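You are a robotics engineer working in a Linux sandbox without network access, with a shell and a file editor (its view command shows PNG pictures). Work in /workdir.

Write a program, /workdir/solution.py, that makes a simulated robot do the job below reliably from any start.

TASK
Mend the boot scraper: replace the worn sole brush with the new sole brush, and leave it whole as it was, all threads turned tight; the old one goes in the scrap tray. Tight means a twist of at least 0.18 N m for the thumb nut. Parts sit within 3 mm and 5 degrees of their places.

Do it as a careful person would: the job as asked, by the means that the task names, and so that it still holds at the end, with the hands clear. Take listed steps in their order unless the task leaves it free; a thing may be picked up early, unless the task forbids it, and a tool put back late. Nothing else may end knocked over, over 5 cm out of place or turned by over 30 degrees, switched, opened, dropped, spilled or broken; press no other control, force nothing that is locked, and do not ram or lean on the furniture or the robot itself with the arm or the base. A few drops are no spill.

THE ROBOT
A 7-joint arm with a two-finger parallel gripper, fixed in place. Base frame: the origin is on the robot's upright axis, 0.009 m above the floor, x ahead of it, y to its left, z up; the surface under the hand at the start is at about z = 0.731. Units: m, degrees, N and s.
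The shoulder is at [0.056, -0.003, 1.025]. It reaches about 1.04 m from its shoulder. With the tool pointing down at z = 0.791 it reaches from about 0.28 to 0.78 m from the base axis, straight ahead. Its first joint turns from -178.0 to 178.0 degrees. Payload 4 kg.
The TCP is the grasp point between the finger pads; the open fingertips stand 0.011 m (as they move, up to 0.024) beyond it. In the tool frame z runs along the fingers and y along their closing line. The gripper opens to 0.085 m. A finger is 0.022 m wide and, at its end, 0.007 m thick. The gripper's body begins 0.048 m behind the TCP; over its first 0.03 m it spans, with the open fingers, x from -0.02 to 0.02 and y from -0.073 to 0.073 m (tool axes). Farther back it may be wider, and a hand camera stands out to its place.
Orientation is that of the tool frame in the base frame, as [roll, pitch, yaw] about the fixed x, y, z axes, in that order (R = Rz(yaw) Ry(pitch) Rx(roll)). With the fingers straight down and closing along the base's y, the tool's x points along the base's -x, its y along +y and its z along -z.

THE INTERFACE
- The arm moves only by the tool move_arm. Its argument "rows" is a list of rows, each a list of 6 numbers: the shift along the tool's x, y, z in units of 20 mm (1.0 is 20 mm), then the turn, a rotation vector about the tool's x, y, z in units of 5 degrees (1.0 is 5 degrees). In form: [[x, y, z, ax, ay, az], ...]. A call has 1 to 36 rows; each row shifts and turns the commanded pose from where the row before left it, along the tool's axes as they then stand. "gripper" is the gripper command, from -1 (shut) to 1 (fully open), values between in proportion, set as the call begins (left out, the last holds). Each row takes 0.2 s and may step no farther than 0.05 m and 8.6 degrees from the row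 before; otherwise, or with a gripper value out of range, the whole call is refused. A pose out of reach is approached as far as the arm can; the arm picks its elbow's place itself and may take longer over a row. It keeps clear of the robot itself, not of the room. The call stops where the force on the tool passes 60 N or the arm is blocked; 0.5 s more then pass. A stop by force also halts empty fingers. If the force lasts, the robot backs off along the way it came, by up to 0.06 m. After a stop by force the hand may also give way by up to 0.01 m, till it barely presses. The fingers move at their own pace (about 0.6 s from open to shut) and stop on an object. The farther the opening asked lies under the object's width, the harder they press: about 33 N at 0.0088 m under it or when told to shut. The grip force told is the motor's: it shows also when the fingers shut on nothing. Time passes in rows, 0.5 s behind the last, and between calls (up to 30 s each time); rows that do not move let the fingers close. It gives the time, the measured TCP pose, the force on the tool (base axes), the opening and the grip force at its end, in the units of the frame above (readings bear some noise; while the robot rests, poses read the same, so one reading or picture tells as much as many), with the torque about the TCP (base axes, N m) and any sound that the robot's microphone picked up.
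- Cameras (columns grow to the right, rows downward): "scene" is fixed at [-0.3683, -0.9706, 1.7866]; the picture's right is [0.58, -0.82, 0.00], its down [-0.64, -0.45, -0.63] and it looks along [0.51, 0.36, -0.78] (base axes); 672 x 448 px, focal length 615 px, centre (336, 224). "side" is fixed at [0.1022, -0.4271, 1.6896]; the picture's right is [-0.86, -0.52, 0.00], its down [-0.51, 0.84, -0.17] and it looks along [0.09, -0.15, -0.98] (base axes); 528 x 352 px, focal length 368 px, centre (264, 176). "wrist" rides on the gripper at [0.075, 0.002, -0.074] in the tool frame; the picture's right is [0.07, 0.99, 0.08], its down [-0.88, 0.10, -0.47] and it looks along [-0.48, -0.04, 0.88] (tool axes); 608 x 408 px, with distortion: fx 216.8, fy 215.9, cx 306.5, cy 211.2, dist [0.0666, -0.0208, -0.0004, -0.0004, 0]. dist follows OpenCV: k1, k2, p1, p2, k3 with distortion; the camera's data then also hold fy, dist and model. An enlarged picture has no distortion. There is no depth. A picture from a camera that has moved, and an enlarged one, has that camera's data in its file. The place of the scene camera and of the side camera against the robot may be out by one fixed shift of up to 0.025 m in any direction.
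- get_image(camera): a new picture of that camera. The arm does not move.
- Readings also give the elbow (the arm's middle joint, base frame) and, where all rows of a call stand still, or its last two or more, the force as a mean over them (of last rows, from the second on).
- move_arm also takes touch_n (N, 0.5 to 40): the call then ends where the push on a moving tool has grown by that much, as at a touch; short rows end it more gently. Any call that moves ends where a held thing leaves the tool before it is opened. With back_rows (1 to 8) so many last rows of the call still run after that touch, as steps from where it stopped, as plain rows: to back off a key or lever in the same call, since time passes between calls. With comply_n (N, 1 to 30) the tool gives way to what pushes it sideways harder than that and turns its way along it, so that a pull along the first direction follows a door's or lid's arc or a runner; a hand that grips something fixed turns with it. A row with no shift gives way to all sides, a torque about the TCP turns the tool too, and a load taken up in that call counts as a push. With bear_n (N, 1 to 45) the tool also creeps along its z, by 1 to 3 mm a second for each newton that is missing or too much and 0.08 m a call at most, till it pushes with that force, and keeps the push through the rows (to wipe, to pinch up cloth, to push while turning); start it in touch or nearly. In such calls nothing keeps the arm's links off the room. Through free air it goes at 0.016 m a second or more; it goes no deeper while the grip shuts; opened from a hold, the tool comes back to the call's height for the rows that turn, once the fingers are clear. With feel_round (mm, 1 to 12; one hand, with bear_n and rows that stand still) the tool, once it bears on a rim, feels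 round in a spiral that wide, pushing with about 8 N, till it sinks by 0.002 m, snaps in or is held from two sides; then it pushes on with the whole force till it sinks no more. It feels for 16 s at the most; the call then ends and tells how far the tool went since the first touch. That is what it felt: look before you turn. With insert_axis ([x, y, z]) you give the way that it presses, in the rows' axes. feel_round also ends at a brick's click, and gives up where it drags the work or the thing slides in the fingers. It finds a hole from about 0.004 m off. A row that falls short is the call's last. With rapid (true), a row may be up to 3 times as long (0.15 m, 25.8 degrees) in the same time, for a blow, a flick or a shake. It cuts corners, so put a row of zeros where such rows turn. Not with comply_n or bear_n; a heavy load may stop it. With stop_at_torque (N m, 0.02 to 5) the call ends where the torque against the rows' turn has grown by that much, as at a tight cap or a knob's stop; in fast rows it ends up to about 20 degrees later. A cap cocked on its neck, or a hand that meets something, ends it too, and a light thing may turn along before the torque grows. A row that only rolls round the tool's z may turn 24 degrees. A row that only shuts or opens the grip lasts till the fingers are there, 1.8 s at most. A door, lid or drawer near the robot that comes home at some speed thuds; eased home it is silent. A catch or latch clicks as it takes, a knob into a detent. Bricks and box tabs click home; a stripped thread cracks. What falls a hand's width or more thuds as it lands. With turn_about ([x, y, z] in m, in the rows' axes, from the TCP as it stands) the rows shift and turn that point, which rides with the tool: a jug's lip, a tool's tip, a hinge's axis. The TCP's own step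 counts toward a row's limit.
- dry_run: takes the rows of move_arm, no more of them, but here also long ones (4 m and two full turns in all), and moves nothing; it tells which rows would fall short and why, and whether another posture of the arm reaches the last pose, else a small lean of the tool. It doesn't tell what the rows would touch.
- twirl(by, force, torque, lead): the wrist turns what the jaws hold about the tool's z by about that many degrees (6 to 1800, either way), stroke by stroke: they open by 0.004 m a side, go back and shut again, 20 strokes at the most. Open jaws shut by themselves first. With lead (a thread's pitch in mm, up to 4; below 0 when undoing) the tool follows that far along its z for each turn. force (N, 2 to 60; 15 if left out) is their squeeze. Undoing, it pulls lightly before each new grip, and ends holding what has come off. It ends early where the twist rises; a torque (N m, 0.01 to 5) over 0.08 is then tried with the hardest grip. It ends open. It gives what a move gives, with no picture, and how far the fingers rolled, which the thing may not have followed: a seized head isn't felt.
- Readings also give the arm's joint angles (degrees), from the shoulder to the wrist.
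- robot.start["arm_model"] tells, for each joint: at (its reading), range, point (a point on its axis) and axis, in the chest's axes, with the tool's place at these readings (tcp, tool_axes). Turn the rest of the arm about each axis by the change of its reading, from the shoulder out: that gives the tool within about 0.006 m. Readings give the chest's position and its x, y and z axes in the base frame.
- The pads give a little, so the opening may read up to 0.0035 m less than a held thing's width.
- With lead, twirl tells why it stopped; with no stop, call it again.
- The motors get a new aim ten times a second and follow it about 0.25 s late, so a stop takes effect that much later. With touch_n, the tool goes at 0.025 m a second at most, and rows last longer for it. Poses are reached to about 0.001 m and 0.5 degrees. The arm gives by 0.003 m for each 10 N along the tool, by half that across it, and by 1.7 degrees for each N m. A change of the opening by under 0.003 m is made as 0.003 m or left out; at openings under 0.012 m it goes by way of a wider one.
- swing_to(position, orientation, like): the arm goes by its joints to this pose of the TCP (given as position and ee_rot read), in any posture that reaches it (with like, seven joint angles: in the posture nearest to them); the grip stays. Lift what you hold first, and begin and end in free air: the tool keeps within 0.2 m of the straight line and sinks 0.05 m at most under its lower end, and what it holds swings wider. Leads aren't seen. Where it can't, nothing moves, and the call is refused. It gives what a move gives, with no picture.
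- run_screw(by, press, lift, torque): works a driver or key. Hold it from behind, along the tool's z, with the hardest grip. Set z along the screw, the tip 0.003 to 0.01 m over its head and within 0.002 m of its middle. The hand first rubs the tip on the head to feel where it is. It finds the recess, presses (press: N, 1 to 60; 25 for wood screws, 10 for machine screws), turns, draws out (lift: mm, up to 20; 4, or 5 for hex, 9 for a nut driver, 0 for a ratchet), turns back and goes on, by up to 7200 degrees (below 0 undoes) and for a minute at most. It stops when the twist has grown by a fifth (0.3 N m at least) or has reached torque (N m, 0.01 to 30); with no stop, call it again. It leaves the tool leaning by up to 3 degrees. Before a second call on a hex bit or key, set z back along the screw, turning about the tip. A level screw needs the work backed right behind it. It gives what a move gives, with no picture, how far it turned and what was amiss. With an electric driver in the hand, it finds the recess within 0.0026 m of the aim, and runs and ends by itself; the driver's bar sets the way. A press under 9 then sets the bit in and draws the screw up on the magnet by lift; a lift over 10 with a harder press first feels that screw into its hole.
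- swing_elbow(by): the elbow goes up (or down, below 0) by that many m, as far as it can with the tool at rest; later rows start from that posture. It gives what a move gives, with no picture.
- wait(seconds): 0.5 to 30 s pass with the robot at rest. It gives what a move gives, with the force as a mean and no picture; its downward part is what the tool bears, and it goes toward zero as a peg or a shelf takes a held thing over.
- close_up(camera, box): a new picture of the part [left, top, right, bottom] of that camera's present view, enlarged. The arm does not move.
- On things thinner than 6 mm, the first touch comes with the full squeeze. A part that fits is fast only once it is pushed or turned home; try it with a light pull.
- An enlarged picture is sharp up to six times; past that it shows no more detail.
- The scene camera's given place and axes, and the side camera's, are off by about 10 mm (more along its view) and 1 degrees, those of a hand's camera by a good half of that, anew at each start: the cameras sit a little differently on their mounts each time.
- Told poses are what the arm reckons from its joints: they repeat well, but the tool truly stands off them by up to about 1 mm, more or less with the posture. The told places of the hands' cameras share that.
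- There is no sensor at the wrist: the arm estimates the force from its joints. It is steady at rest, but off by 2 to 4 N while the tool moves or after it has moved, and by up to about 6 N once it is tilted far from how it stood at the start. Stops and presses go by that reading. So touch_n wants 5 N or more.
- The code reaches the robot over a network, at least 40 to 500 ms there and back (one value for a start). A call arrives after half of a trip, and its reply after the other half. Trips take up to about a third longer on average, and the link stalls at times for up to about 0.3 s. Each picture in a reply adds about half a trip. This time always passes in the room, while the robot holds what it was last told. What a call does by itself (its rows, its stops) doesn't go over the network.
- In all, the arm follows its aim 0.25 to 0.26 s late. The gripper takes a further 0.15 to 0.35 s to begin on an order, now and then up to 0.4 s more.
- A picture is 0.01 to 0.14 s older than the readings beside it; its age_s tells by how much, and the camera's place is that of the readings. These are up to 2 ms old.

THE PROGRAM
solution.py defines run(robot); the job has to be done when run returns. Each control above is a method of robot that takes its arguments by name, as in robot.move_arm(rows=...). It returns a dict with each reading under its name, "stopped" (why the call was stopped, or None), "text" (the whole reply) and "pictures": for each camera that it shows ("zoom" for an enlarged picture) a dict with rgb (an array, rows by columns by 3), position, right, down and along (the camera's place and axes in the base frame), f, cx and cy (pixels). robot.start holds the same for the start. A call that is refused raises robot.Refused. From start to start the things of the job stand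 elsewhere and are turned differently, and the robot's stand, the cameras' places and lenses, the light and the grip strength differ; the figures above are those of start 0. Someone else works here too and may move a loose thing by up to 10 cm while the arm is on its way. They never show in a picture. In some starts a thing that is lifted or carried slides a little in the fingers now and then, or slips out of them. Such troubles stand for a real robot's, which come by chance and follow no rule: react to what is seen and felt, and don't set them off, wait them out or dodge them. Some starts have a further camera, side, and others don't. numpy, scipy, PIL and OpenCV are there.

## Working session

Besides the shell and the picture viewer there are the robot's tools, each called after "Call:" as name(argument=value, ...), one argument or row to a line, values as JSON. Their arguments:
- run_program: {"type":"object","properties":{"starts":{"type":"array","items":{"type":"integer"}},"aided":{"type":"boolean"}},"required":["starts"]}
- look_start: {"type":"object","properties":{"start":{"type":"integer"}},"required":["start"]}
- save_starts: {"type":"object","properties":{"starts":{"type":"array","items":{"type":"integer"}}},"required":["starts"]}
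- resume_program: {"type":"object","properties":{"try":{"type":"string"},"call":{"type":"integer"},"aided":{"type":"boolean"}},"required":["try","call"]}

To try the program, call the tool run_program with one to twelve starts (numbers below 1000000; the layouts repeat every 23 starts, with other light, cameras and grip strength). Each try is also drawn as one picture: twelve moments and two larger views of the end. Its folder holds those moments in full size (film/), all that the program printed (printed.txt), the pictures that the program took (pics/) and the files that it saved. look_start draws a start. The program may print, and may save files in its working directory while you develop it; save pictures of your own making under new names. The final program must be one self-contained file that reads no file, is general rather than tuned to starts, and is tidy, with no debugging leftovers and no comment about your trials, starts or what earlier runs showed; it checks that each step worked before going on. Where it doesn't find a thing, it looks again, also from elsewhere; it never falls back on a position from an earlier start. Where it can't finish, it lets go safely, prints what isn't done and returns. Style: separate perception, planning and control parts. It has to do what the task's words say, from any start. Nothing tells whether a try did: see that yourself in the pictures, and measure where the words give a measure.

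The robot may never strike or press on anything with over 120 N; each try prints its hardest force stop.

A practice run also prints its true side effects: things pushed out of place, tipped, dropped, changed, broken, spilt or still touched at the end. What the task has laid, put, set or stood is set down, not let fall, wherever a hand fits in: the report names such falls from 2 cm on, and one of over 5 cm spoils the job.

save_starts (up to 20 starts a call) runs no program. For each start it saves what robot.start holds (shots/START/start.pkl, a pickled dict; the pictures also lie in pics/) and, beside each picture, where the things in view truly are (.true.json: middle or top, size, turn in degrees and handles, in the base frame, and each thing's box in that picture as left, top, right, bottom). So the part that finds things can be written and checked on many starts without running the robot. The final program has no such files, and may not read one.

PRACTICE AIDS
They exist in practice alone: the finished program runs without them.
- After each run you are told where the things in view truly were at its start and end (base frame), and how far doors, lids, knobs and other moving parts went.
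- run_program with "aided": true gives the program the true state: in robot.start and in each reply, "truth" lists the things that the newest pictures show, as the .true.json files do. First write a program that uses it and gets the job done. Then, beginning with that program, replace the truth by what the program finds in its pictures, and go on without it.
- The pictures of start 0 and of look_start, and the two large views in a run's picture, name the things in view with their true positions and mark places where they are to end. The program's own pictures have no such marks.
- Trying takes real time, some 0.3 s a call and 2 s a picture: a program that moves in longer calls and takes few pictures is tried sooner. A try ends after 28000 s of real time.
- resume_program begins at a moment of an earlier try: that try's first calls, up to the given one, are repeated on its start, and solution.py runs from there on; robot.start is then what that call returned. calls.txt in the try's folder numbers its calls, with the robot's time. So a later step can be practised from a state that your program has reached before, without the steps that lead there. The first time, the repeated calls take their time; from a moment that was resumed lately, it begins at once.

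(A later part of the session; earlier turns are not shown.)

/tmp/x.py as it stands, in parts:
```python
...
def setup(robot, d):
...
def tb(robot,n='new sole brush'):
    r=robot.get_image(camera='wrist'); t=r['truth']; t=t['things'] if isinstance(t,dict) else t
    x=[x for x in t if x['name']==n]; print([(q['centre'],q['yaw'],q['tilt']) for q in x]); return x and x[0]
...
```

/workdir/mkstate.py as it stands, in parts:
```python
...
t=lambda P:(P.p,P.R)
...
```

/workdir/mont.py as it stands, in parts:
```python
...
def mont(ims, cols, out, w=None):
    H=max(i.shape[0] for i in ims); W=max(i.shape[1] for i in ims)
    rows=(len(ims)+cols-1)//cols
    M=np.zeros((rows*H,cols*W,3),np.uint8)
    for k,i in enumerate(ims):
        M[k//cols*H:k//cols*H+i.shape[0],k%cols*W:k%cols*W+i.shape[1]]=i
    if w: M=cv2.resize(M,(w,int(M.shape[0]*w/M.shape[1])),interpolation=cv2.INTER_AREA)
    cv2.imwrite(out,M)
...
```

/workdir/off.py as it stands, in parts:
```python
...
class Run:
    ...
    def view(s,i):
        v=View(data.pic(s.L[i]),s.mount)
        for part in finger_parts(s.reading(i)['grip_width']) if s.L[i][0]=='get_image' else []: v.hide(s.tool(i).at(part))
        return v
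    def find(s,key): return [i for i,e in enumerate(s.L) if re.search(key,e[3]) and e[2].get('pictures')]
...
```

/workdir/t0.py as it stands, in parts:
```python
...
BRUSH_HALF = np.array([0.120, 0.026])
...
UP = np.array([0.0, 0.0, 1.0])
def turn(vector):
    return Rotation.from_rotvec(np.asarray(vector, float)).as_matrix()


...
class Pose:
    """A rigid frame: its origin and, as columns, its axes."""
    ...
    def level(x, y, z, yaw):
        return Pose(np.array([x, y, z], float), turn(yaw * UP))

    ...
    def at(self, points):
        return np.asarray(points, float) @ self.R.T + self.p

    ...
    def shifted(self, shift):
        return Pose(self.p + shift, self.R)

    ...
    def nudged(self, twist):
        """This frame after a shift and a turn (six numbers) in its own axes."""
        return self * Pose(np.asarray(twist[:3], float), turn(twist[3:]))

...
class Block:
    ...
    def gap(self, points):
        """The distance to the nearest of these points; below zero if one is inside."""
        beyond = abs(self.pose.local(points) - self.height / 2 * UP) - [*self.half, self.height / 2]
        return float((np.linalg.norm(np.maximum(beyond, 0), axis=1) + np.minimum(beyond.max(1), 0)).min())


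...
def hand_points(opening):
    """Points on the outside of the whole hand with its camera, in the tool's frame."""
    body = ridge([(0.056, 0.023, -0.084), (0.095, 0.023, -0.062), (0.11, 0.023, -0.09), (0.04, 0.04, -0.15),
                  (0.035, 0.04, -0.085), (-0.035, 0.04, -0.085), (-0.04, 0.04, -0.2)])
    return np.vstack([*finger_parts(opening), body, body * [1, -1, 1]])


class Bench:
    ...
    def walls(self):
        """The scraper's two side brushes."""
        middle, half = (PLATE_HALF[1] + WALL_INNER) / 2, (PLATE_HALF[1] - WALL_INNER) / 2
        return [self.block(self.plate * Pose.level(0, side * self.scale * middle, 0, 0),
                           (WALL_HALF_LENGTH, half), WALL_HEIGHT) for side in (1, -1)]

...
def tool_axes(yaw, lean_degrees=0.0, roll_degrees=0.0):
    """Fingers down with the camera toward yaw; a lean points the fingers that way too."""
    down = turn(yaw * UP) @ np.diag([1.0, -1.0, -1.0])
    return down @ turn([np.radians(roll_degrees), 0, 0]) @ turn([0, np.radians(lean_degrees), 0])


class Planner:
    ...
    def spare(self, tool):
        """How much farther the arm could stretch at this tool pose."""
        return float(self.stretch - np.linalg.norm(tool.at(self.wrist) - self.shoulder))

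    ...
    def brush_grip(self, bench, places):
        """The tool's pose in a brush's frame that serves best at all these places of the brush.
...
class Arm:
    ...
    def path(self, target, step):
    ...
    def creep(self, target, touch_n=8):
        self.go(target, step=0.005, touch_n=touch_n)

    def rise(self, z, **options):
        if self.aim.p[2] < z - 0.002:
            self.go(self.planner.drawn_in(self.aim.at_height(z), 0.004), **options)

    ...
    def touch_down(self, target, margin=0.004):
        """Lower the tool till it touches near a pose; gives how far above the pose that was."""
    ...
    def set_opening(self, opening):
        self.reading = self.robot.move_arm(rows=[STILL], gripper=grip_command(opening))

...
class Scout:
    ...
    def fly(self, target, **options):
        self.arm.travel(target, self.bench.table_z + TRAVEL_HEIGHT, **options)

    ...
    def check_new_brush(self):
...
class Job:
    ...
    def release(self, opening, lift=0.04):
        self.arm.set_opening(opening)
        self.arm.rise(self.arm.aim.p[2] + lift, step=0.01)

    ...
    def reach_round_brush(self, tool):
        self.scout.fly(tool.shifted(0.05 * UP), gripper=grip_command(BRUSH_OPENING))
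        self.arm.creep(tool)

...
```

```bash
cd /workdir && cat src/e_job.py src/z_dev.py build.sh tr.sh
```

```text
# ---------------------------------------------------------------------------
# The job: looking about
# ---------------------------------------------------------------------------

GOOD_MATCH = 0.5


class Scout:
    """Takes the hand camera to the things and keeps the bench up to date."""

    def __init__(self, arm, planner, bench):
        self.arm, self.planner, self.bench = arm, planner, bench
        self.tint = None

    def fly(self, target, **options):
        self.arm.travel(target, self.bench.table_z + TRAVEL_HEIGHT, **options)

    def plate_from_afar(self):
        """The scraper's rough pose from the fixed camera that shows it best."""
        found = []
        for camera in sorted(set(self.arm.robot.start["pictures"]) - {"wrist"}):
            view = View(self.arm.robot.get_image(camera=camera)["pictures"][camera])
            middle = view.onto_level(view.pose.at(UP), USUAL_TABLE_Z)
            found.append(find_by_colour(view, neutral_tint(view), plate_pattern, USUAL_SCALE, middle, 0.6))
            if found[-1][1] > GOOD_MATCH:
                break
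        return max(found, key=lambda entry: entry[1])[0]

    def search(self, name, pattern, guess):
        """Look for a thing from high above, from one side after another."""
        for swing, aside in ((0, 0.0), (30, 0.2), (-30, -0.2)):
            across = turn(self.planner.bearing(guess) * UP)[:, 1]
            self.fly(self.planner.overview(guess + aside * across, swing))
            view = self.arm.look()
            tint = neutral_tint(view) if self.tint is None else self.tint
            pose, score = find_by_colour(view, tint, pattern, self.bench.scale, guess, 0.45)
            dbg('search', name, pose, score)
            if score > GOOD_MATCH:
                self.tint = tint
                return self.planner.outward(pose)
        raise Failed(f"the {name} was not found")

    def survey(self):
        """Find all things, and measure the scraper and the seat of the hand camera."""
        arm, bench = self.arm, self.bench
        bench.plate = self.plate_from_afar()
        bench.plate = self.search("boot scraper", plate_pattern, bench.plate.p)
        bench.tray = self.search("scrap tray", tray_pattern, bench.plate.p)
        bench.new_brush = self.search("new brush", new_brush_pattern, bench.plate.p)
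        sightings, views = [], []
        for pose in self.planner.calibration_poses(bench.plate):
            self.fly(pose)
            views.append(arm.look())
            for end in (NEAR, FAR):
                guess = bench.on_stud(end, TIGHT_NUT_TOP)
                view = arm.zoom(guess, 0.042)
                top = view and find_nut_face(view, guess, bench.scale, 0.028, 0.02)
                if top is not None:
                    sightings.append((view, end, top))
        if min(sum(end == e for _, end, _ in sightings) for e in (NEAR, FAR)) < 3:
            raise Failed("the thumb nuts were not both seen")
        mount, tops, misses = calibrate_mount(sightings)
        dbg('calib', mount, tops[NEAR], tops[FAR], misses)
        if np.percentile(misses, 85) > 0.0012:
            raise Failed("the views of the thumb nuts do not agree")
        for view in views:
            view.mount = arm.mount = mount
        (x, y, _), middle = tops[FAR] - tops[NEAR], (tops[FAR] + tops[NEAR]) / 2
        scale = np.hypot(x, y) / (2 * STUD_X)
        table_z = min(top[2] for top in tops.values()) - scale * TIGHT_NUT_TOP
        fitted = fit_plate(views, Pose.level(*middle[:2], table_z, np.arctan2(y, x)), scale, 0.005, 0.02)
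        if fitted is None:
            raise Failed("the scraper's edges were not seen")
        bench.plate, bench.scale = fitted
        dbg('plate', bench.plate, bench.scale, 'nuts', middle, scale, table_z, np.degrees(np.arctan2(y, x)))
        bench.nut_tops = {end: bench.plate.local(top) for end, top in tops.items()}
        bench.tray = bench.tray.at_height(bench.table_z)
        bench.new_brush = bench.new_brush.at_height(bench.table_z)

    def look_past(self, brush):
        """A hand picture in which what a brush covers is marked as unseen."""
        view = self.arm.look()
        for block in self.bench.brush_blocks(brush) if brush else []:
            view.hide(block.points)
        return view

    def update_plate(self, view):
        """Place the scraper anew from a picture; gives how far it has moved."""
        bench = self.bench
        rough, score = find_by_colour(view, self.tint, plate_pattern, bench.scale, bench.plate.p, 0.15)
        if np.cos(rough.yaw - bench.plate.yaw) < 0:
            rough = rough * Pose.level(0, 0, 0, np.pi)
        moved = np.linalg.norm(rough.p - bench.plate.p) > 0.012 or abs(wrap(rough.yaw - bench.plate.yaw)) > 0.08
        fitted = None if moved and score > GOOD_MATCH else fit_plate([view], bench.plate, bench.scale)
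        fitted = fitted or fit_plate([view], rough, bench.scale)
        dbg('update_plate', rough, score, fitted and fitted[0])
        if fitted is None:
            raise Failed("the scraper is not where it was")
        shift, bench.plate = np.linalg.norm(fitted[0].p - bench.plate.p), fitted[0]
        return shift

    def check_plate(self):
        """Look at the whole scraper from above it."""
        for _ in range(3):
            plate = self.bench.plate
            axes = tool_axes(self.planner.bearing(plate.p), 20)
            self.fly(self.planner.gaze(plate.p, axes, 0.27, plate.p[2] + TRAVEL_HEIGHT))
            if self.update_plate(self.arm.look()) < 0.02:
                return
        raise Failed("the scraper does not stay in one place")

    def check_by_colour(self, name, pattern, pose):
        """Look at the tray or the new brush from above it; gives its rough pose."""
        for _ in range(4):
            self.fly(self.planner.gaze(pose.p, tool_axes(pose.yaw, 25), 0.28, pose.p[2] + 0.19))
            found, score = find_by_colour(self.arm.look(), self.tint, pattern, self.bench.scale, pose.p, 0.15)
            dbg('by colour', name, found, score)
            if score > GOOD_MATCH and np.linalg.norm(found.p - pose.p) < 0.03:
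                return self.planner.outward(found)
            pose = self.planner.outward(found) if score > GOOD_MATCH else self.search(name, pattern, pose.p)
        raise Failed(f"the {name} was not found")

    def check_tray(self):
        self.bench.tray = self.check_by_colour("scrap tray", tray_pattern, self.bench.tray)

    def bore(self, brush, end, span):
        """Where one of the new brush's bores is, or None."""
        guess = brush.at(self.bench.scale * np.array([end * STUD_X, 0, WOOD_THICK]))
        view = self.arm.zoom(guess, span + 0.012)
        return view and find_bore(view, guess, self.bench.scale, span)

    def check_new_brush(self):
        bench = self.bench
        bench.new_brush = self.check_by_colour("new brush", new_brush_pattern, bench.new_brush)
        near, far = (self.bore(bench.new_brush, end, 0.02) for end in (NEAR, FAR))
        dbg('bores', near, far)
        if near is None or far is None or abs(np.linalg.norm(far - near) - 2 * bench.scale * STUD_X) > 0.004:
            raise Failed("the new brush's bores were not seen")
        x, y, _ = far - near
        bench.new_brush = Pose.level(*(near + far)[:2] / 2, bench.table_z, np.arctan2(y, x))
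        dbg('new brush', bench.new_brush, np.linalg.norm(far - near) / (2 * STUD_X))

    def nut_top(self, guess, span=0.012):
        """The top of a standing nut near a guess, as seen from where the hand is."""
        view = self.arm.zoom(guess, span + 0.018)
        top = view and find_nut_face(view, guess, self.bench.scale, span)
        dbg('nut top', guess, top)
        if top is None:
            raise Failed("the thumb nut is not where it should be")
        return top

    def held_nut(self):
        """The frame of the gripped nut within the tool's frame."""
        tool = self.arm.pose
        guess = tool.at([0, 0, NUT_GRIP_ABOVE])
        nut = self.arm.holding and find_held_nut(self.arm.zoom(guess, 0.026), tool, guess, self.bench.scale)
        if not nut:
            raise Failed("the thumb nut is not square in the fingers")
        dbg('held nut', tool.inverse * nut)
        return tool.inverse * nut

    def stud_tip(self, end):
        guess = self.bench.on_stud(end, STUD_TOP)
        view = self.arm.zoom(guess, 0.014)
        tip = view and find_stud_tip(view, guess, self.bench.scale)
        dbg('stud tip', guess, tip)
        if tip is None:
            raise Failed("the stud was not seen")
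        return tip


# ---------------------------------------------------------------------------
# The job: its steps
# ---------------------------------------------------------------------------

TIGHT_TORQUE = 0.3


class Job:
    def __init__(self, robot):
        self.planner = Planner(robot.start)
        self.arm = Arm(robot, self.planner)
        self.bench = Bench()
        self.scout = Scout(self.arm, self.planner, self.bench)
        self.drawn = np.zeros(3)

    def steps(self):
        return [("find the things", self.scout.survey),
                ("bring the scraper within reach", self.draw_scraper_in),
                ("take off the near thumb nut", partial(self.remove_nut, NEAR)),
                ("take off the far thumb nut", partial(self.remove_nut, FAR)),
                ("lay the worn brush in the scrap tray", self.scrap_worn_brush),
                ("seat the new brush on the studs", self.seat_new_brush),
                ("screw the far thumb nut tight", partial(self.refit_nut, FAR)),
                ("screw the near thumb nut tight", partial(self.refit_nut, NEAR)),
                ("put the scraper back", self.put_scraper_back),
                ("look the scraper over", self.scout.check_plate)]

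    # The scraper

    def slide_scraper(self, shift):
        """Slide the scraper over the table, holding it by its sole brush."""
        arm, bench = self.arm, self.bench
        before = bench.plate.p
        grip = self.planner.brush_grip(bench, [bench.seat, bench.seat.shifted(shift)])
        self.reach_round_brush(bench.seat * grip)
        arm.grip(2 * bench.scale * BRUSH_HALF[1])
        arm.creep(arm.aim.shifted(shift), touch_n=25)
        self.release(BRUSH_OPENING)
        self.scout.check_plate()
        self.drawn = self.drawn + bench.plate.p - before

    def draw_scraper_in(self):
        for _ in range(3):
            self.scout.check_plate()
            shift = self.planner.scraper_shift(self.bench)
            if not shift.any():
                return
            self.slide_scraper(shift)
        raise Failed("the far thumb nut stays out of reach")

    def put_scraper_back(self):
        for _ in range(3):
            if np.linalg.norm(self.drawn) < 0.006:
                return
            self.scout.check_plate()
            self.slide_scraper(-self.drawn)
        raise Failed("the scraper did not slide back")

    def release(self, opening, lift=0.04):
        self.arm.set_opening(opening)
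        self.arm.rise(self.arm.aim.p[2] + lift, step=0.01)

    # The thumb nuts

    def reach_round_nut(self, tool):
        """Bring the open fingers round the nut that is about under a pose; gives its top."""
        guess = tool.p - NUT_GRIP_ABOVE * UP
        self.scout.fly(Pose(guess + NUT_LOOK_ABOVE * UP, tool.R), gripper=grip_command(NUT_OPENING))
        top = self.scout.nut_top(guess)
        self.arm.go(Pose(top + 0.03 * UP, tool.R), step=0.01)
        self.arm.creep(Pose(top + NUT_GRIP_ABOVE * UP, tool.R))
        return top

    def grip_nut(self):
        self.arm.grip(2 * self.bench.scale * NUT_RADIUS)

    def remove_nut(self, end):
        arm, bench = self.arm, self.bench
        self.scout.check_plate()
        top = bench.plate.at(bench.nut_tops[end])
        self.reach_round_nut(Pose(top + NUT_GRIP_ABOVE * UP, tool_axes(bench.plate.yaw)))
        self.grip_nut()
        for _ in range(8):
            stopped, _ = arm.twirl(-720, 1.0)
            if stopped and arm.holding:
                return self.park_nut(end)
        raise Failed("the thumb nut did not come off")

    def park_nut(self, end):
        """Stand the nut in hand on a corner of the plate."""
        arm, bench = self.arm, self.bench
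        goal = self.planner.parking_grip(bench, end)
        arm.rise(bench.on_stud(end, STUD_TOP + NUT_HEIGHT)[2] + NUT_GRIP_ABOVE + 0.008, step=0.003, touch_n=8)
        arm.go(Pose(arm.aim.p, goal.R))
        arm.go(goal.at_height(arm.aim.p[2]), step=0.015)
        self.scout.held_nut()
        height = arm.touch_down(goal)
        dbg('parked', height)
        self.release(NUT_OPENING)
        bench.nut_tops[end] = bench.plate.local(self.scout.nut_top(goal.p - NUT_GRIP_ABOVE * UP))

    def refit_nut(self, end):
        arm, bench = self.arm, self.bench
        self.scout.check_plate()
        top = self.reach_round_nut(self.planner.nut_grip(bench, [bench.plate.at(bench.nut_tops[end])]))
        self.grip_nut()
        in_hand = arm.pose.inverse * Pose.level(*self.scout.nut_top(top, 0.005), arm.pose.yaw)
        dbg('in hand', in_hand)
        self.scout.held_nut()
        tip = bench.on_stud(end, STUD_TOP)
        axes = tool_axes(self.planner.bearing(tip) + np.radians(150))
        lookout = Pose(tip + (bench.scale * NUT_HEIGHT + NUT_GRIP_ABOVE + 0.025) * UP - 0.012 * axes[:, 0], axes)
        arm.rise(lookout.p[2], step=0.01)
        arm.go(Pose(lookout.p, arm.aim.R), step=0.015)
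        arm.go(lookout)
        tip = self.scout.stud_tip(end)
        goal = Pose.level(*tip + bench.scale * NUT_HEIGHT * UP, lookout.yaw) * in_hand.inverse
        arm.go(goal.shifted(0.006 * UP), step=0.006)
        self.scout.held_nut()
        height = arm.touch_down(goal)
        dbg('on stud', height, arm.pose.p - goal.p)
        self.scout.held_nut()
        arm.press_and_turn(0.1, 5)
        before = arm.pose.p[2]
        arm.press_and_turn(300, 5)
        dbg('sank', before - arm.pose.p[2])
        before = arm.pose
        arm.move(before.shifted(0.004 * UP), step=0.0005, touch_n=9)
        dbg('pulled', arm.pose.p[2] - before.p[2])
        arm.press_and_turn(0.1, 2)
        for _ in range(6):
            stopped, _ = arm.twirl(1800, TIGHT_TORQUE)
            if stopped:
                break
        arm.twirl(90, TIGHT_TORQUE)
        self.release(NUT_OPENING)
        top = self.scout.nut_top(bench.on_stud(end, TIGHT_NUT_TOP))
        dbg('tight', top - bench.on_stud(end, TIGHT_NUT_TOP))

    # The brushes

    def reach_round_brush(self, tool):
        self.scout.fly(tool.shifted(0.05 * UP), gripper=grip_command(BRUSH_OPENING))
        self.arm.creep(tool)

    def carry(self, brush, grip):
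        """Take the held brush over the side brushes to above a place."""
        above = brush.at_height(self.bench.table_z + WALL_HEIGHT + 0.02) * grip
        self.arm.rise(above.p[2], step=0.015)
        self.arm.go(self.planner.drawn_in(above, 0.004), step=0.02)

    def scrap_worn_brush(self):
        arm, bench = self.arm, self.bench
        self.scout.check_tray()
        self.scout.check_plate()
        grip = self.planner.brush_grip(bench, [bench.seat, bench.tray])
        self.reach_round_brush(bench.seat * grip)
        first = arm.look()
        arm.grip(2 * bench.scale * BRUSH_HALF[1])
        arm.creep(arm.aim.shifted(0.035 * UP), touch_n=12)
        dbg('worn', follow_bristles(first, bench.seat, arm.look(), bench.scale), arm.pose * grip.inverse)
        self.carry(bench.seat, grip)
        view = self.scout.look_past(arm.pose * grip.inverse)
        dbg('worn', follow_bristles(first, bench.seat, view, bench.scale), arm.pose * grip.inverse)
        dbg('tray', bench.tray, *find_by_colour(view, self.scout.tint, tray_pattern, bench.scale, bench.tray.p, 0.15))
        self.carry(bench.tray, grip)
        goal = bench.tray.shifted(bench.scale * TRAY_FLOOR * UP) * grip
        arm.go(goal.shifted(0.035 * UP), step=0.015)
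        view = self.scout.look_past(arm.pose * grip.inverse)
        dbg('worn', follow_bristles(first, bench.seat, view, bench.scale), arm.pose * grip.inverse)
        dbg('tray', bench.tray, *find_by_colour(view, self.scout.tint, tray_pattern, bench.scale, bench.tray.p, 0.15))
        height = arm.touch_down(goal)
        dbg('in tray', height)
        self.release(arm.opening + 0.01, 0.1)
        view = self.scout.look_past(goal * grip.inverse)
        dbg('worn', follow_bristles(first, bench.seat, view, bench.scale))
        dbg('tray', bench.tray, *find_by_colour(view, self.scout.tint, tray_pattern, bench.scale, bench.tray.p, 0.15))

    def seat_new_brush(self):
        arm, bench = self.arm, self.bench
        self.scout.check_plate()
        self.scout.check_new_brush()
        grip = self.planner.brush_grip(bench, [bench.seat, bench.new_brush])
        self.reach_round_brush(bench.new_brush * grip)
        first = arm.look()
        dbg('bore at grip', self.scout.bore(bench.new_brush, NEAR, 0.005))
        arm.grip(2 * bench.scale * BRUSH_HALF[1])
        dbg('gripped', follow_bristles(first, bench.new_brush, arm.look(), bench.scale))
        self.carry(bench.seat, grip)
        self.scout.update_plate(self.scout.look_past(arm.pose * grip.inverse))
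        for above in (0.015, 0.006, 0.003):
            brush = follow_bristles(first, bench.new_brush, arm.look(), bench.scale)
            dbg('in hand', bench.seat.inverse * brush, brush.inverse * arm.pose * grip.inverse)
            dbg('bore', brush.at(bench.scale * np.array([-STUD_X, 0, WOOD_THICK])), self.scout.bore(brush, NEAR, 0.005))
            grip = brush.inverse * arm.pose
            arm.go((bench.seat * grip).shifted((bench.scale * (STUD_TOP - PLATE_THICK) + above) * UP), step=above)
        height = arm.touch_down(bench.seat * grip)
        brush = follow_bristles(first, bench.new_brush, arm.look(), bench.scale)
        dbg('seated', height, bench.seat.inverse * brush)
        arm.set_opening(BRUSH_OPENING)
        brush = follow_bristles(first, bench.new_brush, arm.look(), bench.scale)
        dbg('released', bench.seat.inverse * brush)
        self.release(BRUSH_OPENING)


def run(robot):
    job = Job(robot)
    steps = job.steps()
    for number, (name, step) in enumerate(steps):
        try:
            step()
        except (Failed, robot.Refused) as trouble:
            print(f"Could not {name}: {trouble}")
            return
    print("The boot scraper is mended.")


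# ---- development wrapper ----
import pickle as _pk, time as _time, traceback as _tb, sys as _sys
_run = run
class _Proxy:
    def __init__(s, robot):
        s._r = robot; s.start = robot.start; s.Refused = robot.Refused; s._log = [('start', {}, robot.start, '')]; s._t0=_time.time(); s._seen=[]; s._f=open('trace.txt','w')
    def __getattr__(s, name):
        f = getattr(s._r, name)
        def g(**kw):
            where = '/'.join(fr.name for fr in _tb.extract_stack()[:-1] if fr.filename.endswith('solution.py') and fr.name not in ('run','move','go','<listcomp>','attempt','carry_out','view'))
            r = f(**kw); s._log.append((name, kw, r, where))
            k = {a: (len(b) if a == 'rows' else round(b,3) if isinstance(b,float) else b) for a, b in kw.items()}
            t = '%d w%.0f %s %s %s' % (len(s._log) - 1, _time.time()-s._t0, where, name, k)
            if 'position' in r: t += ' t%s %s %s F%s M%s w%s g%s j%s %s' % (r['time_s'], r['position'], r['ee_rot'], r.get('mean force',r['ft_force']), r['moment'], r['grip_width'], r['grasp_force'], [round(x) for x in r['joint angles']], (r['stopped'] or '')[:70])
            ex=[l for l in r['text'].split('\n') if l.split(':')[0] not in ('time_s','position','ee_rot','ft_force','moment','grip_width','grasp_force','joint angles','elbow','chest position','chest axes','mean force','taken') and not l.startswith(('joints allow','stopped')) and 'times; it has' not in l]
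            if ex: t+=' EXTRA '+str(ex)
            s._f.write(t + '\n')
            tr = r.get('truth') or []
            if isinstance(tr, dict): tr = tr['things']
            for x in (tr if r.get('pictures') else []):
                if x['name'] in ('thumb nut','boot scraper','worn sole brush','new sole brush','scrap tray') and ('centre' in x) != (x['name']=='scrap tray'):
                    d = '%s %s y%s t%s %s' % (x['name'], x.get('centre', x.get('top')), x['yaw'], x.get('tilt'), x.get('foot_top_z'))
                    if d not in s._seen[-8:]: s._seen.append(d); s._f.write('   TRUE ' + d + '\n')
            s._f.flush()
            return r
        return g
class _Tee:
    def __init__(s,f): s.f=f; s.o=_sys.stdout
    def write(s,t): s.f.write(t); s.o.write(t)
    def flush(s): s.o.flush()
def _fmt(x):
    return 'P%s r%s' % (np.round(x.p,4).tolist(), np.round(Rotation.from_matrix(x.R).as_euler('xyz',degrees=True),2).tolist()) if isinstance(x,Pose) else x
def dbg(*a):
    a=[_fmt(x) for x in a]
    _P._f.write('## '+' '.join(str(np.round(x,4).tolist()) if isinstance(x,(np.ndarray,float)) else str(x) for x in a)+'\n')
def run(robot):
    global _P
    _P = _Proxy(robot); _sys.stdout=_Tee(_P._f)
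    try:
        _run(_P)
    finally:
        _sys.stdout=_sys.stdout.o
        for n, kw, r, w in _P._log:
            for p in (r.get('pictures') or {}).values():
                p['rgb'] = cv2.imencode('.png', np.asarray(p['rgb']))[1]
        _pk.dump(_P._log, open('log.pkl', 'wb')); print('wall %.0f s, %d calls' % (_time.time()-_P._t0, len(_P._log)))
#!/bin/bash
cd /workdir
cat src/a_head.py src/b_see.py src/c_plan.py src/d_arm.py src/e_job.py | grep -v '^ *dbg(' > t0.py
if [ "$1" = final ]; then cp t0.py solution.py; else cat src/a_head.py src/b_see.py src/c_plan.py src/d_arm.py src/e_job.py $1 src/z_dev.py > solution.py; fi
python3 -m pyflakes t0.py 2>/dev/null; python3 -c "import ast;ast.parse(open('solution.py').read())"
#!/bin/bash
# compact trace view: tr.sh run [from] [to]
awk -v a=${2:-0} -v b=${3:-99999} '/^[0-9]+ w/{n=$1} n>=a&&n<=b' runs/$1/trace.txt | sed -e "s/ w[0-9]* / /" -e "s/'//g" -e 's/, /,/g' -e 's/: /:/g' -e 's/stopped in row \([0-9]*\):the force on the tool changed.*/TOUCH\1/' -e 's/EXTRA \[\(scene\|side\|wrist\|zoom\|picture\).*//' -e 's/^\([0-9]*\) [a-z_]*\//\1 /' -e 's/ move_arm//' -e 's/ \(get_image\|close_up\).*//' | { if [ -z "$J" ]; then sed -e 's/ j\[[^]]*\]//' -e 's/ M\[[^]]*\]//'; else cat; fi; } | cut -c1-${W:-210}
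```

```bash
cd /workdir && cat x_common.py x1.py mkstate.py off.py data.py mont.py; ls runs; ./tr.sh 013_start4 2>/dev/null | tail -50
```

```text
def setup(robot, d):
    import sys; sys.path.insert(0,'/workdir')
    import pickle
    S=pickle.loads(bytes.fromhex(STATE))
    st=dict(robot.start); st['arm_model']=S['start']['arm_model']
    pl=Planner(S['start'])
    job=Job.__new__(Job)
    r=robot.get_image(camera='wrist'); robot.start=dict(robot.start,pictures=r['pictures'])
    job.planner=pl; job.arm=Arm(robot,pl); job.bench=b=Bench(); job.scout=Scout(job.arm,pl,b)
    job.arm.mount=Pose(*S['mount']); b.scale=S['scale']; b.plate=Pose(*S['plate']); b.tray=Pose(*S['tray']); b.new_brush=Pose(*S['new']); job.scout.tint=S['tint']
    return job
def tb(robot,n='new sole brush'):
    r=robot.get_image(camera='wrist'); t=r['truth']; t=t['things'] if isinstance(t,dict) else t
    x=[x for x in t if x['name']==n]; print([(q['centre'],q['yaw'],q['tilt']) for q in x]); return x and x[0]
def run(robot):
    j=setup(robot,0); arm,pl,b=j.arm,j.planner,j.bench
    F=Pose.level(0.197,-0.797,b.table_z,np.radians(-45))*Pose.level(0,.0205,0,0)
    ax=tool_axes(0,40); g=Pose(np.array([-.08,-.0085,.033])-.024*ax[:,2],ax)
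    j.scout.fly((F*g).shifted(.04*UP),gripper=0); arm.creep(F*g); arm.grip(.017)
    for a in (15,30,45):
        arm.creep(F.shifted(.002*UP)*Pose(np.zeros(3),turn([-np.radians(a),0,0]))*g,touch_n=15); tb(robot)
    arm.set_opening(.026); tb(robot); arm.creep(arm.aim.nudged([0,0,-.05,0,0,0])); tb(robot)
    j.scout.check_new_brush(); tb(robot)
    grip=pl.brush_grip(b,[b.new_brush]); j.reach_round_brush(b.new_brush*grip); arm.grip(2*b.scale*BRUSH_HALF[1])
    arm.rise(arm.aim.p[2]+.03,step=.01); arm.touch_down(b.new_brush*grip); j.release(.068,.12); tb(robot)
from off import *; import sys,pickle
R=Run(sys.argv[1]); st,T,pl,b=data.bench(int(sys.argv[1].split('start')[1])%23)
s=dict(R.L[0][2]); w=dict(s['pictures']['wrist']); w['rgb']=w['rgb'][:8,:8]; s['pictures']={'wrist':w}; s.pop('truth',None)
tint=neutral_tint(R.view(R.find('search/look')[0])); z=R.plate.p[2]
t=lambda P:(P.p,P.R)
print('STATE=%r'%pickle.dumps(dict(start=s,mount=t(R.mount),scale=R.scale,plate=t(R.plate),tray=t(b.tray.at_height(z)),new=t(b.new_brush.at_height(z)),tint=tint)).hex())
# offline helpers on dev logs
from t0 import *; import data,re,mont,glob
class Run:
    def __init__(s,d):
        s.d=d=d if d.startswith('runs') else 'runs/'+d; s.L=data.log(d); t=open(d+'/trace.txt').read()
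        m=re.findall(r'## calib P(\[.*?\]) r(\[.*?\])',t)[-1]; s.mount=Pose(np.array(eval(m[0])),Rotation.from_euler('xyz',eval(m[1]),degrees=True).as_matrix())
        m=re.findall(r'## plate P(\[.*?\]) r(\[.*?\]) ([0-9.]+)',t)[-1]; s.scale=float(m[2]); s.plate=Pose.level(*eval(m[0]),np.radians(eval(m[1])[2]))
    def reading(s,i):
        while 'position' not in s.L[i][2]: i-=1
        return s.L[i][2]
    def tool(s,i): return read_pose(s.reading(i))
    def view(s,i):
        v=View(data.pic(s.L[i]),s.mount)
        for part in finger_parts(s.reading(i)['grip_width']) if s.L[i][0]=='get_image' else []: v.hide(s.tool(i).at(part))
        return v
    def find(s,key): return [i for i,e in enumerate(s.L) if re.search(key,e[3]) and e[2].get('pictures')]
def draw(v,pts=(),txt='',gamma=1.0):
    im=(255*(v.rgb[...,::-1]/255.)**gamma).astype(np.uint8).copy()
    e=cv2.Canny((v.clear*255).astype(np.uint8),50,100); im[e>0]=(255,0,255)
    for k,P in enumerate(pts):
        for q in v.project(P): cv2.circle(im,(int(q[0]*16),int(q[1]*16)),14,[(0,255,255),(0,0,255),(255,255,0)][k%3],-1,cv2.LINE_AA,4)
    cv2.putText(im,txt,(4,16),0,0.55,(0,255,255),1); return im
import pickle, json, glob, numpy as np
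def starts(): return sorted(int(p.split('/')[-1]) for p in glob.glob('shots/*'))
def load(s):
    st=pickle.load(open(f'shots/{s}/start.pkl','rb'))
    T=sum((json.load(open(f))['things'] for f in sorted(glob.glob(f'shots/{s}/pics/*.true.json'))),[])
    return st,T
def get(T,n): return [t for t in T if t['name']==n and 'centre' in t]
import cv2
def log(d):
    L=pickle.load(open(d+'/log.pkl','rb'))
    for n,kw,r,w in L:
        for p in (r.get('pictures') or {}).values():
            if p['rgb'].ndim<3: p['rgb']=cv2.imdecode(p['rgb'],1)
    return L
def pic(e): return list(e[2]['pictures'].values())[0]
def truth(e,n):
    t=e[2].get('truth') or []
    if isinstance(t,dict): t=t['things']
    return get(t,n)
def bench(s):
    import t0
    st,T=load(s); pl=t0.Planner(st); b=t0.Bench()
    T=T+[dict(t,centre=t["top"],foot_top_z=[t["top"][2]-.004]) for t in T if "top" in t]
    def P(n):
        t=get(T,n)[0]; return pl.outward(t0.Pose.level(*t['centre'][:2],t['foot_top_z'][0],np.radians(t['yaw']+90)))
    b.plate=P('boot scraper'); b.tray=P('scrap tray'); b.new_brush=P('new sole brush'); b.scale=get(T,'boot scraper')[0]['size'][1]/.26
    return st,T,pl,b
import sys, cv2, numpy as np
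def mont(ims, cols, out, w=None):
    H=max(i.shape[0] for i in ims); W=max(i.shape[1] for i in ims)
    rows=(len(ims)+cols-1)//cols
    M=np.zeros((rows*H,cols*W,3),np.uint8)
    for k,i in enumerate(ims):
        M[k//cols*H:k//cols*H+i.shape[0],k%cols*W:k%cols*W+i.shape[1]]=i
    if w: M=cv2.resize(M,(w,int(M.shape[0]*w/M.shape[1])),interpolation=cv2.INTER_AREA)
    cv2.imwrite(out,M)
if __name__=='__main__':
    out=sys.argv[1]; cols=int(sys.argv[2]); ims=[]
    for f in sys.argv[3:]:
        i=cv2.imread(f); cv2.putText(i,f[-32:],(4,14),0,0.5,(0,255,255),1); ims.append(i)
    mont(ims,cols,out)
003_start0
004_start0
005_start0
006_start0
008_start0
008_start10
008_start12
008_start17
008_start2
008_start20
008_start21
008_start5
008_start6
008_start7
008_start8
008_start9
009_start0
009_start10
009_start3
009_start7
010_start0
010_start1
010_start10
010_start11
010_start19
010_start3
010_start4
010_start7
011_start4
012_start4
013_start4
1 setup
   TRUE boot scraper [0.293,-0.591,0.787] y-127.0 t0 [0.74,0.834]
   TRUE new sole brush [0.197,-0.797,0.764] y-135.0 t94 [0.738,0.79]
   TRUE thumb nut [0.257,-0.482,0.757] y-137.0 t0 [0.747,0.766]
   TRUE thumb nut [0.407,-0.593,0.757] y103.0 t0 [0.747,0.766]
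   TRUE worn sole brush [0.439,-0.479,0.764] y-133.0 t0 [0.744,0.785]
   TRUE scrap tray [0.44,-0.478,0.744] y-134.0 tNone None
2 travel/rise {rows:1} t508.7 [0.1776,-0.7275,0.8897] [-180.0,-25.0,-42.4] F[2.0,-2.3,-0.5] w0.0 g31.5 
3 travel {rows:5,gripper:0} t510.4 [0.1382,-0.7208,0.8901] [179.8,-40.0,-45.0] F[0.3,0.0,-2.7] w0.0428 g0.0 
4 travel {rows:5} t512.2 [0.1385,-0.7212,0.8309] [179.9,-39.9,-45.0] F[0.6,-2.8,-1.4] w0.0428 g0.0 
5 creep {rows:10,touch_n:8} t515.0 [0.1385,-0.7211,0.7913] [179.9,-39.9,-45.0] F[-0.4,-0.8,1.2] w0.0428 g0.1 
6 set_opening {rows:1,gripper:-1.0} t516.9 [0.1387,-0.721,0.7913] [-180.0,-39.9,-45.0] F[-0.12,-0.05,0.47] w0.0168 g39.6 
7 grip {rows:1} t517.8 [0.1382,-0.7212,0.7913] [179.9,-39.9,-45.1] F[-0.15,-0.05,0.02] w0.0168 g39.9 
8 creep {rows:6,touch_n:15} t519.8 [0.1473,-0.7116,0.7933] [160.8,-38.2,-32.8] F[-0.5,-1.9,-3.0] w0.0168 g39.9 
9 tb
   TRUE new sole brush [0.201,-0.792,0.771] y46.0 t75 [0.741,0.8]
[([0.201,-0.792,0.771],46.0,75)]
10 creep {rows:6,touch_n:15} t522.2 [0.1558,-0.7021,0.7911] [143.5,-33.6,-22.3] F[-1.8,-1.9,-3.4] w0.0168 g39.8 
11 tb
   TRUE new sole brush [0.206,-0.786,0.774] y45.0 t60 [0.742,0.805]
[([0.206,-0.786,0.774],45.0,60)]
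12 creep {rows:5,touch_n:15} t524.2 [0.1574,-0.698,0.7895] [134.7,-29.9,-17.0] F[-1.4,-2.1,-3.1] w0.0168 g39.6 TOUCH4
```

View /workdir/start0/pics/000_scene.png

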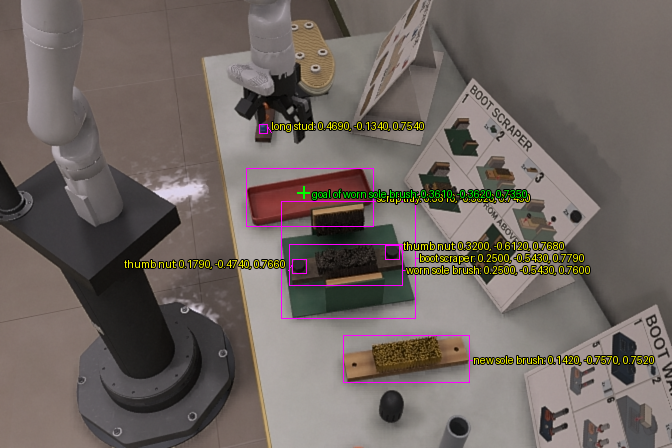

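```bash
cd /workdir && cat > x1.py <<'EOF'
def run(robot):
    j=setup(robot,0); arm,pl,b=j.arm,j.planner,j.bench
    F=Pose.level(0.197,-0.797,b.table_z,np.radians(-45))*Pose.level(0,.0205,0,0)
    ax=tool_axes(0,40); g=Pose(np.array([-.08,-.0085,.033])-.024*ax[:,2],ax)
    j.scout.fly((F*g).shifted(.04*UP),gripper=0); arm.creep(F*g); arm.grip(.017)
    for a in (15,30,45,60):
        T=F.shifted(.002*UP)*Pose(np.zeros(3),turn([-np.radians(a),0,0]))*g
        print(a,[w.gap(T.at(hand_points(.017))) for w in b.walls()], pl.spare(T))
    F2=F*Pose.level(-.03,-.03,0,0)
    arm.creep(F2.shifted(.003*UP)*g,touch_n=15); tb(robot)
    for a in (15,30,45):
        arm.creep(F2.shifted(.002*UP)*Pose(np.zeros(3),turn([-np.radians(a),0,0]))*g,touch_n=15); tb(robot)
    arm.set_opening(.03); tb(robot); arm.creep(arm.aim.nudged([0,0,-.05,0,0,0])); tb(robot)
    j.scout.check_new_brush(); tb(robot)
    grip=pl.brush_grip(b,[b.new_brush]); j.reach_round_brush(b.new_brush*grip); arm.grip(2*b.scale*BRUSH_HALF[1])
    arm.rise(arm.aim.p[2]+.03,step=.01); arm.touch_down(b.new_brush*grip); j.release(.068,.12); tb(robot)
EOF
(python3 mkstate.py 010_start4; cat x_common.py x1.py) > /tmp/x.py; ./build.sh /tmp/x.py; ls runs/010_start4; cat runs/010_start4/printed.txt | tail
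```

```text
calls.txt
film
film.png
log.pkl
pics
printed.txt
solution.py
trace.txt
Could not seat the new brush on the studs: the arm did not get to its pose (stopped in row 10: the held thing left the tool; the commanded pose is now the measured one)
wall 495 s, 116 calls
```

Call:
resume_program(
  try="runs/010_start4",
  call=115,
  aided=true,
)

```text
start 4: the program crashed; ended at 521 s after 8 calls; force stops 0; side effects: sole brush new is still touched; picture: runs/014_start4/film.png
truly, at the start (base frame, m): boot scraper middle [0.293, -0.591, 0.787], turned -127.0 degrees; new sole brush middle [0.23, -0.776, 0.761], turned 47.0 degrees; thumb nut middle [0.216, -0.533, 0.774], turned 18.0 degrees; thumb nut middle [0.37, -0.648, 0.776], turned 142.0 degrees; worn sole brush middle [0.293, -0.591, 0.768], turned -127.0 degrees; scrap tray top [0.44, -0.478, 0.744], turned -134.0 degrees
truly, at the end (base frame, m): boot scraper middle [0.293, -0.591, 0.787], turned -127.0 degrees; new sole brush middle [0.154, -0.797, 0.766], turned -72.0 degrees; thumb nut middle [0.257, -0.482, 0.757], turned -137.0 degrees; thumb nut middle [0.407, -0.593, 0.757], turned 103.0 degrees; worn sole brush middle [0.439, -0.479, 0.764], turned -133.0 degrees; scrap tray top [0.44, -0.478, 0.744], turned -134.0 degrees; drip cup middle [0.034, -0.853, 0.749], turned -146.0 degrees; nozzle middle [0.067, -0.942, 0.775], turned -90.0 degrees; air tube middle [0.15, -0.971, 0.815], turned -122.0 degrees; felt filter middle [-0.125, -0.855, 0.749], turned -119.0 degrees; boot warmer base middle [-0.075, -1.05, 0.777], turned -125.0 degrees; scrap tray middle [0.44, -0.478, 0.753], turned -134.0 degrees; leaflet middle [0.508, -0.888, 0.869], turned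 -151.0 degrees
15 [0.14942599658851333, 0.012446448621282144] 0.2076546419516857
30 [0.12164160210627054, 0.0017266403408339806] 0.2550474662279945
45 [0.08749867370771858, -0.002932977747983803] 0.28693212662237333
60 [0.05972140855179368, -0.006643231920338853] 0.29757613305750746
wall 10 s, 9 calls
Traceback (most recent call last):
  File "solution.py", line 1365, in run
    _run(_P)
    ~~~~^^^^
  File "solution.py", line 1317, in run
    arm.creep(F2.shifted(.003*UP)*g,touch_n=15); tb(robot)
                                                 ^^
NameError: name 'tb' is not defined. Did you mean: 'b'?
```

```bash
cd /workdir && cat >> x_common.py <<'EOF'
def tb(robot,n='new sole brush'):
    r=robot.get_image(camera='wrist'); t=r['truth']; t=t['things'] if isinstance(t,dict) else t
    x=[x for x in t if x['name']==n]; print([(q['centre'],q['yaw'],q['tilt']) for q in x]); return x and x[0]
EOF
(python3 mkstate.py 010_start4; cat x_common.py x1.py) > /tmp/x.py; ./build.sh /tmp/x.py
```

```text
(no output)
```

Call:
resume_program(
  try="runs/010_start4",
  call=115,
  aided=true,
)

```text
start 4: the program ran to its end; ended at 566 s after 38 calls; force stops 0; side effects: none; picture: runs/015_start4/film.png
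truly, at the start (base frame, m): boot scraper middle [0.293, -0.591, 0.787], turned -127.0 degrees; new sole brush middle [0.23, -0.776, 0.761], turned 47.0 degrees; thumb nut middle [0.216, -0.533, 0.774], turned 18.0 degrees; thumb nut middle [0.37, -0.648, 0.776], turned 142.0 degrees; worn sole brush middle [0.293, -0.591, 0.768], turned -127.0 degrees; scrap tray top [0.44, -0.478, 0.744], turned -134.0 degrees
truly, at the end (base frame, m): boot scraper middle [0.293, -0.591, 0.787], turned -127.0 degrees; new sole brush middle [0.181, -0.768, 0.761], turned 50.0 degrees; thumb nut middle [0.257, -0.482, 0.757], turned -137.0 degrees; thumb nut middle [0.407, -0.593, 0.757], turned 103.0 degrees; worn sole brush middle [0.439, -0.479, 0.764], turned -133.0 degrees; scrap tray top [0.44, -0.478, 0.744], turned -134.0 degrees; drip cup middle [0.034, -0.853, 0.749], turned -146.0 degrees; nozzle middle [0.067, -0.942, 0.775], turned -90.0 degrees; air tube middle [0.15, -0.971, 0.815], turned -122.0 degrees; felt filter middle [-0.125, -0.855, 0.749], turned -119.0 degrees; boot warmer base middle [-0.075, -1.05, 0.777], turned -125.0 degrees; leaflet middle [0.508, -0.888, 0.869], turned -151.0 degrees; scrap tray middle [0.44, -0.478, 0.753], turned -134.0 degrees
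15 [0.14942599658851333, 0.012446448621282144] 0.2076546419516857
30 [0.12164160210627054, 0.0017266403408339806] 0.2550474662279945
45 [0.08749867370771858, -0.002932977747983803] 0.28693212662237333
60 [0.05972140855179368, -0.006643231920338853] 0.29757613305750746
[([0.154, -0.797, 0.766], -70.0, 90)]
[([0.159, -0.791, 0.772], 47.0, 75)]
[([0.164, -0.786, 0.774], 46.0, 60)]
[([0.171, -0.781, 0.774], 45.0, 45)]
[([0.173, -0.778, 0.771], 46.0, 39)]
[([0.18, -0.767, 0.761], 49.0, 0)]
[([0.18, -0.767, 0.761], 49.0, 0)]
[([0.181, -0.768, 0.761], 50.0, 0)]
wall 44 s, 39 calls
```

```bash
cd /workdir && cat > /tmp/v.py <<'EOF'
import sys; sys.path.insert(0,'/workdir')
from off import *
ims=[]
L=data.log('runs/015_start4')
for i in (1,):
    ims.append(data.pic(L[i])['rgb'][...,::-1].copy())
for r in ('010_start7','010_start3'):
    R=Run(r)
    for i in R.find('survey/look')[1:4:2]+R.find('search/look')[:1]:
        ims.append(R.view(i).rgb[...,::-1].copy())
mont.mont(ims[:6],2,'v/a.png')
EOF
python3 /tmp/v.py
```

```text
(no output)
```

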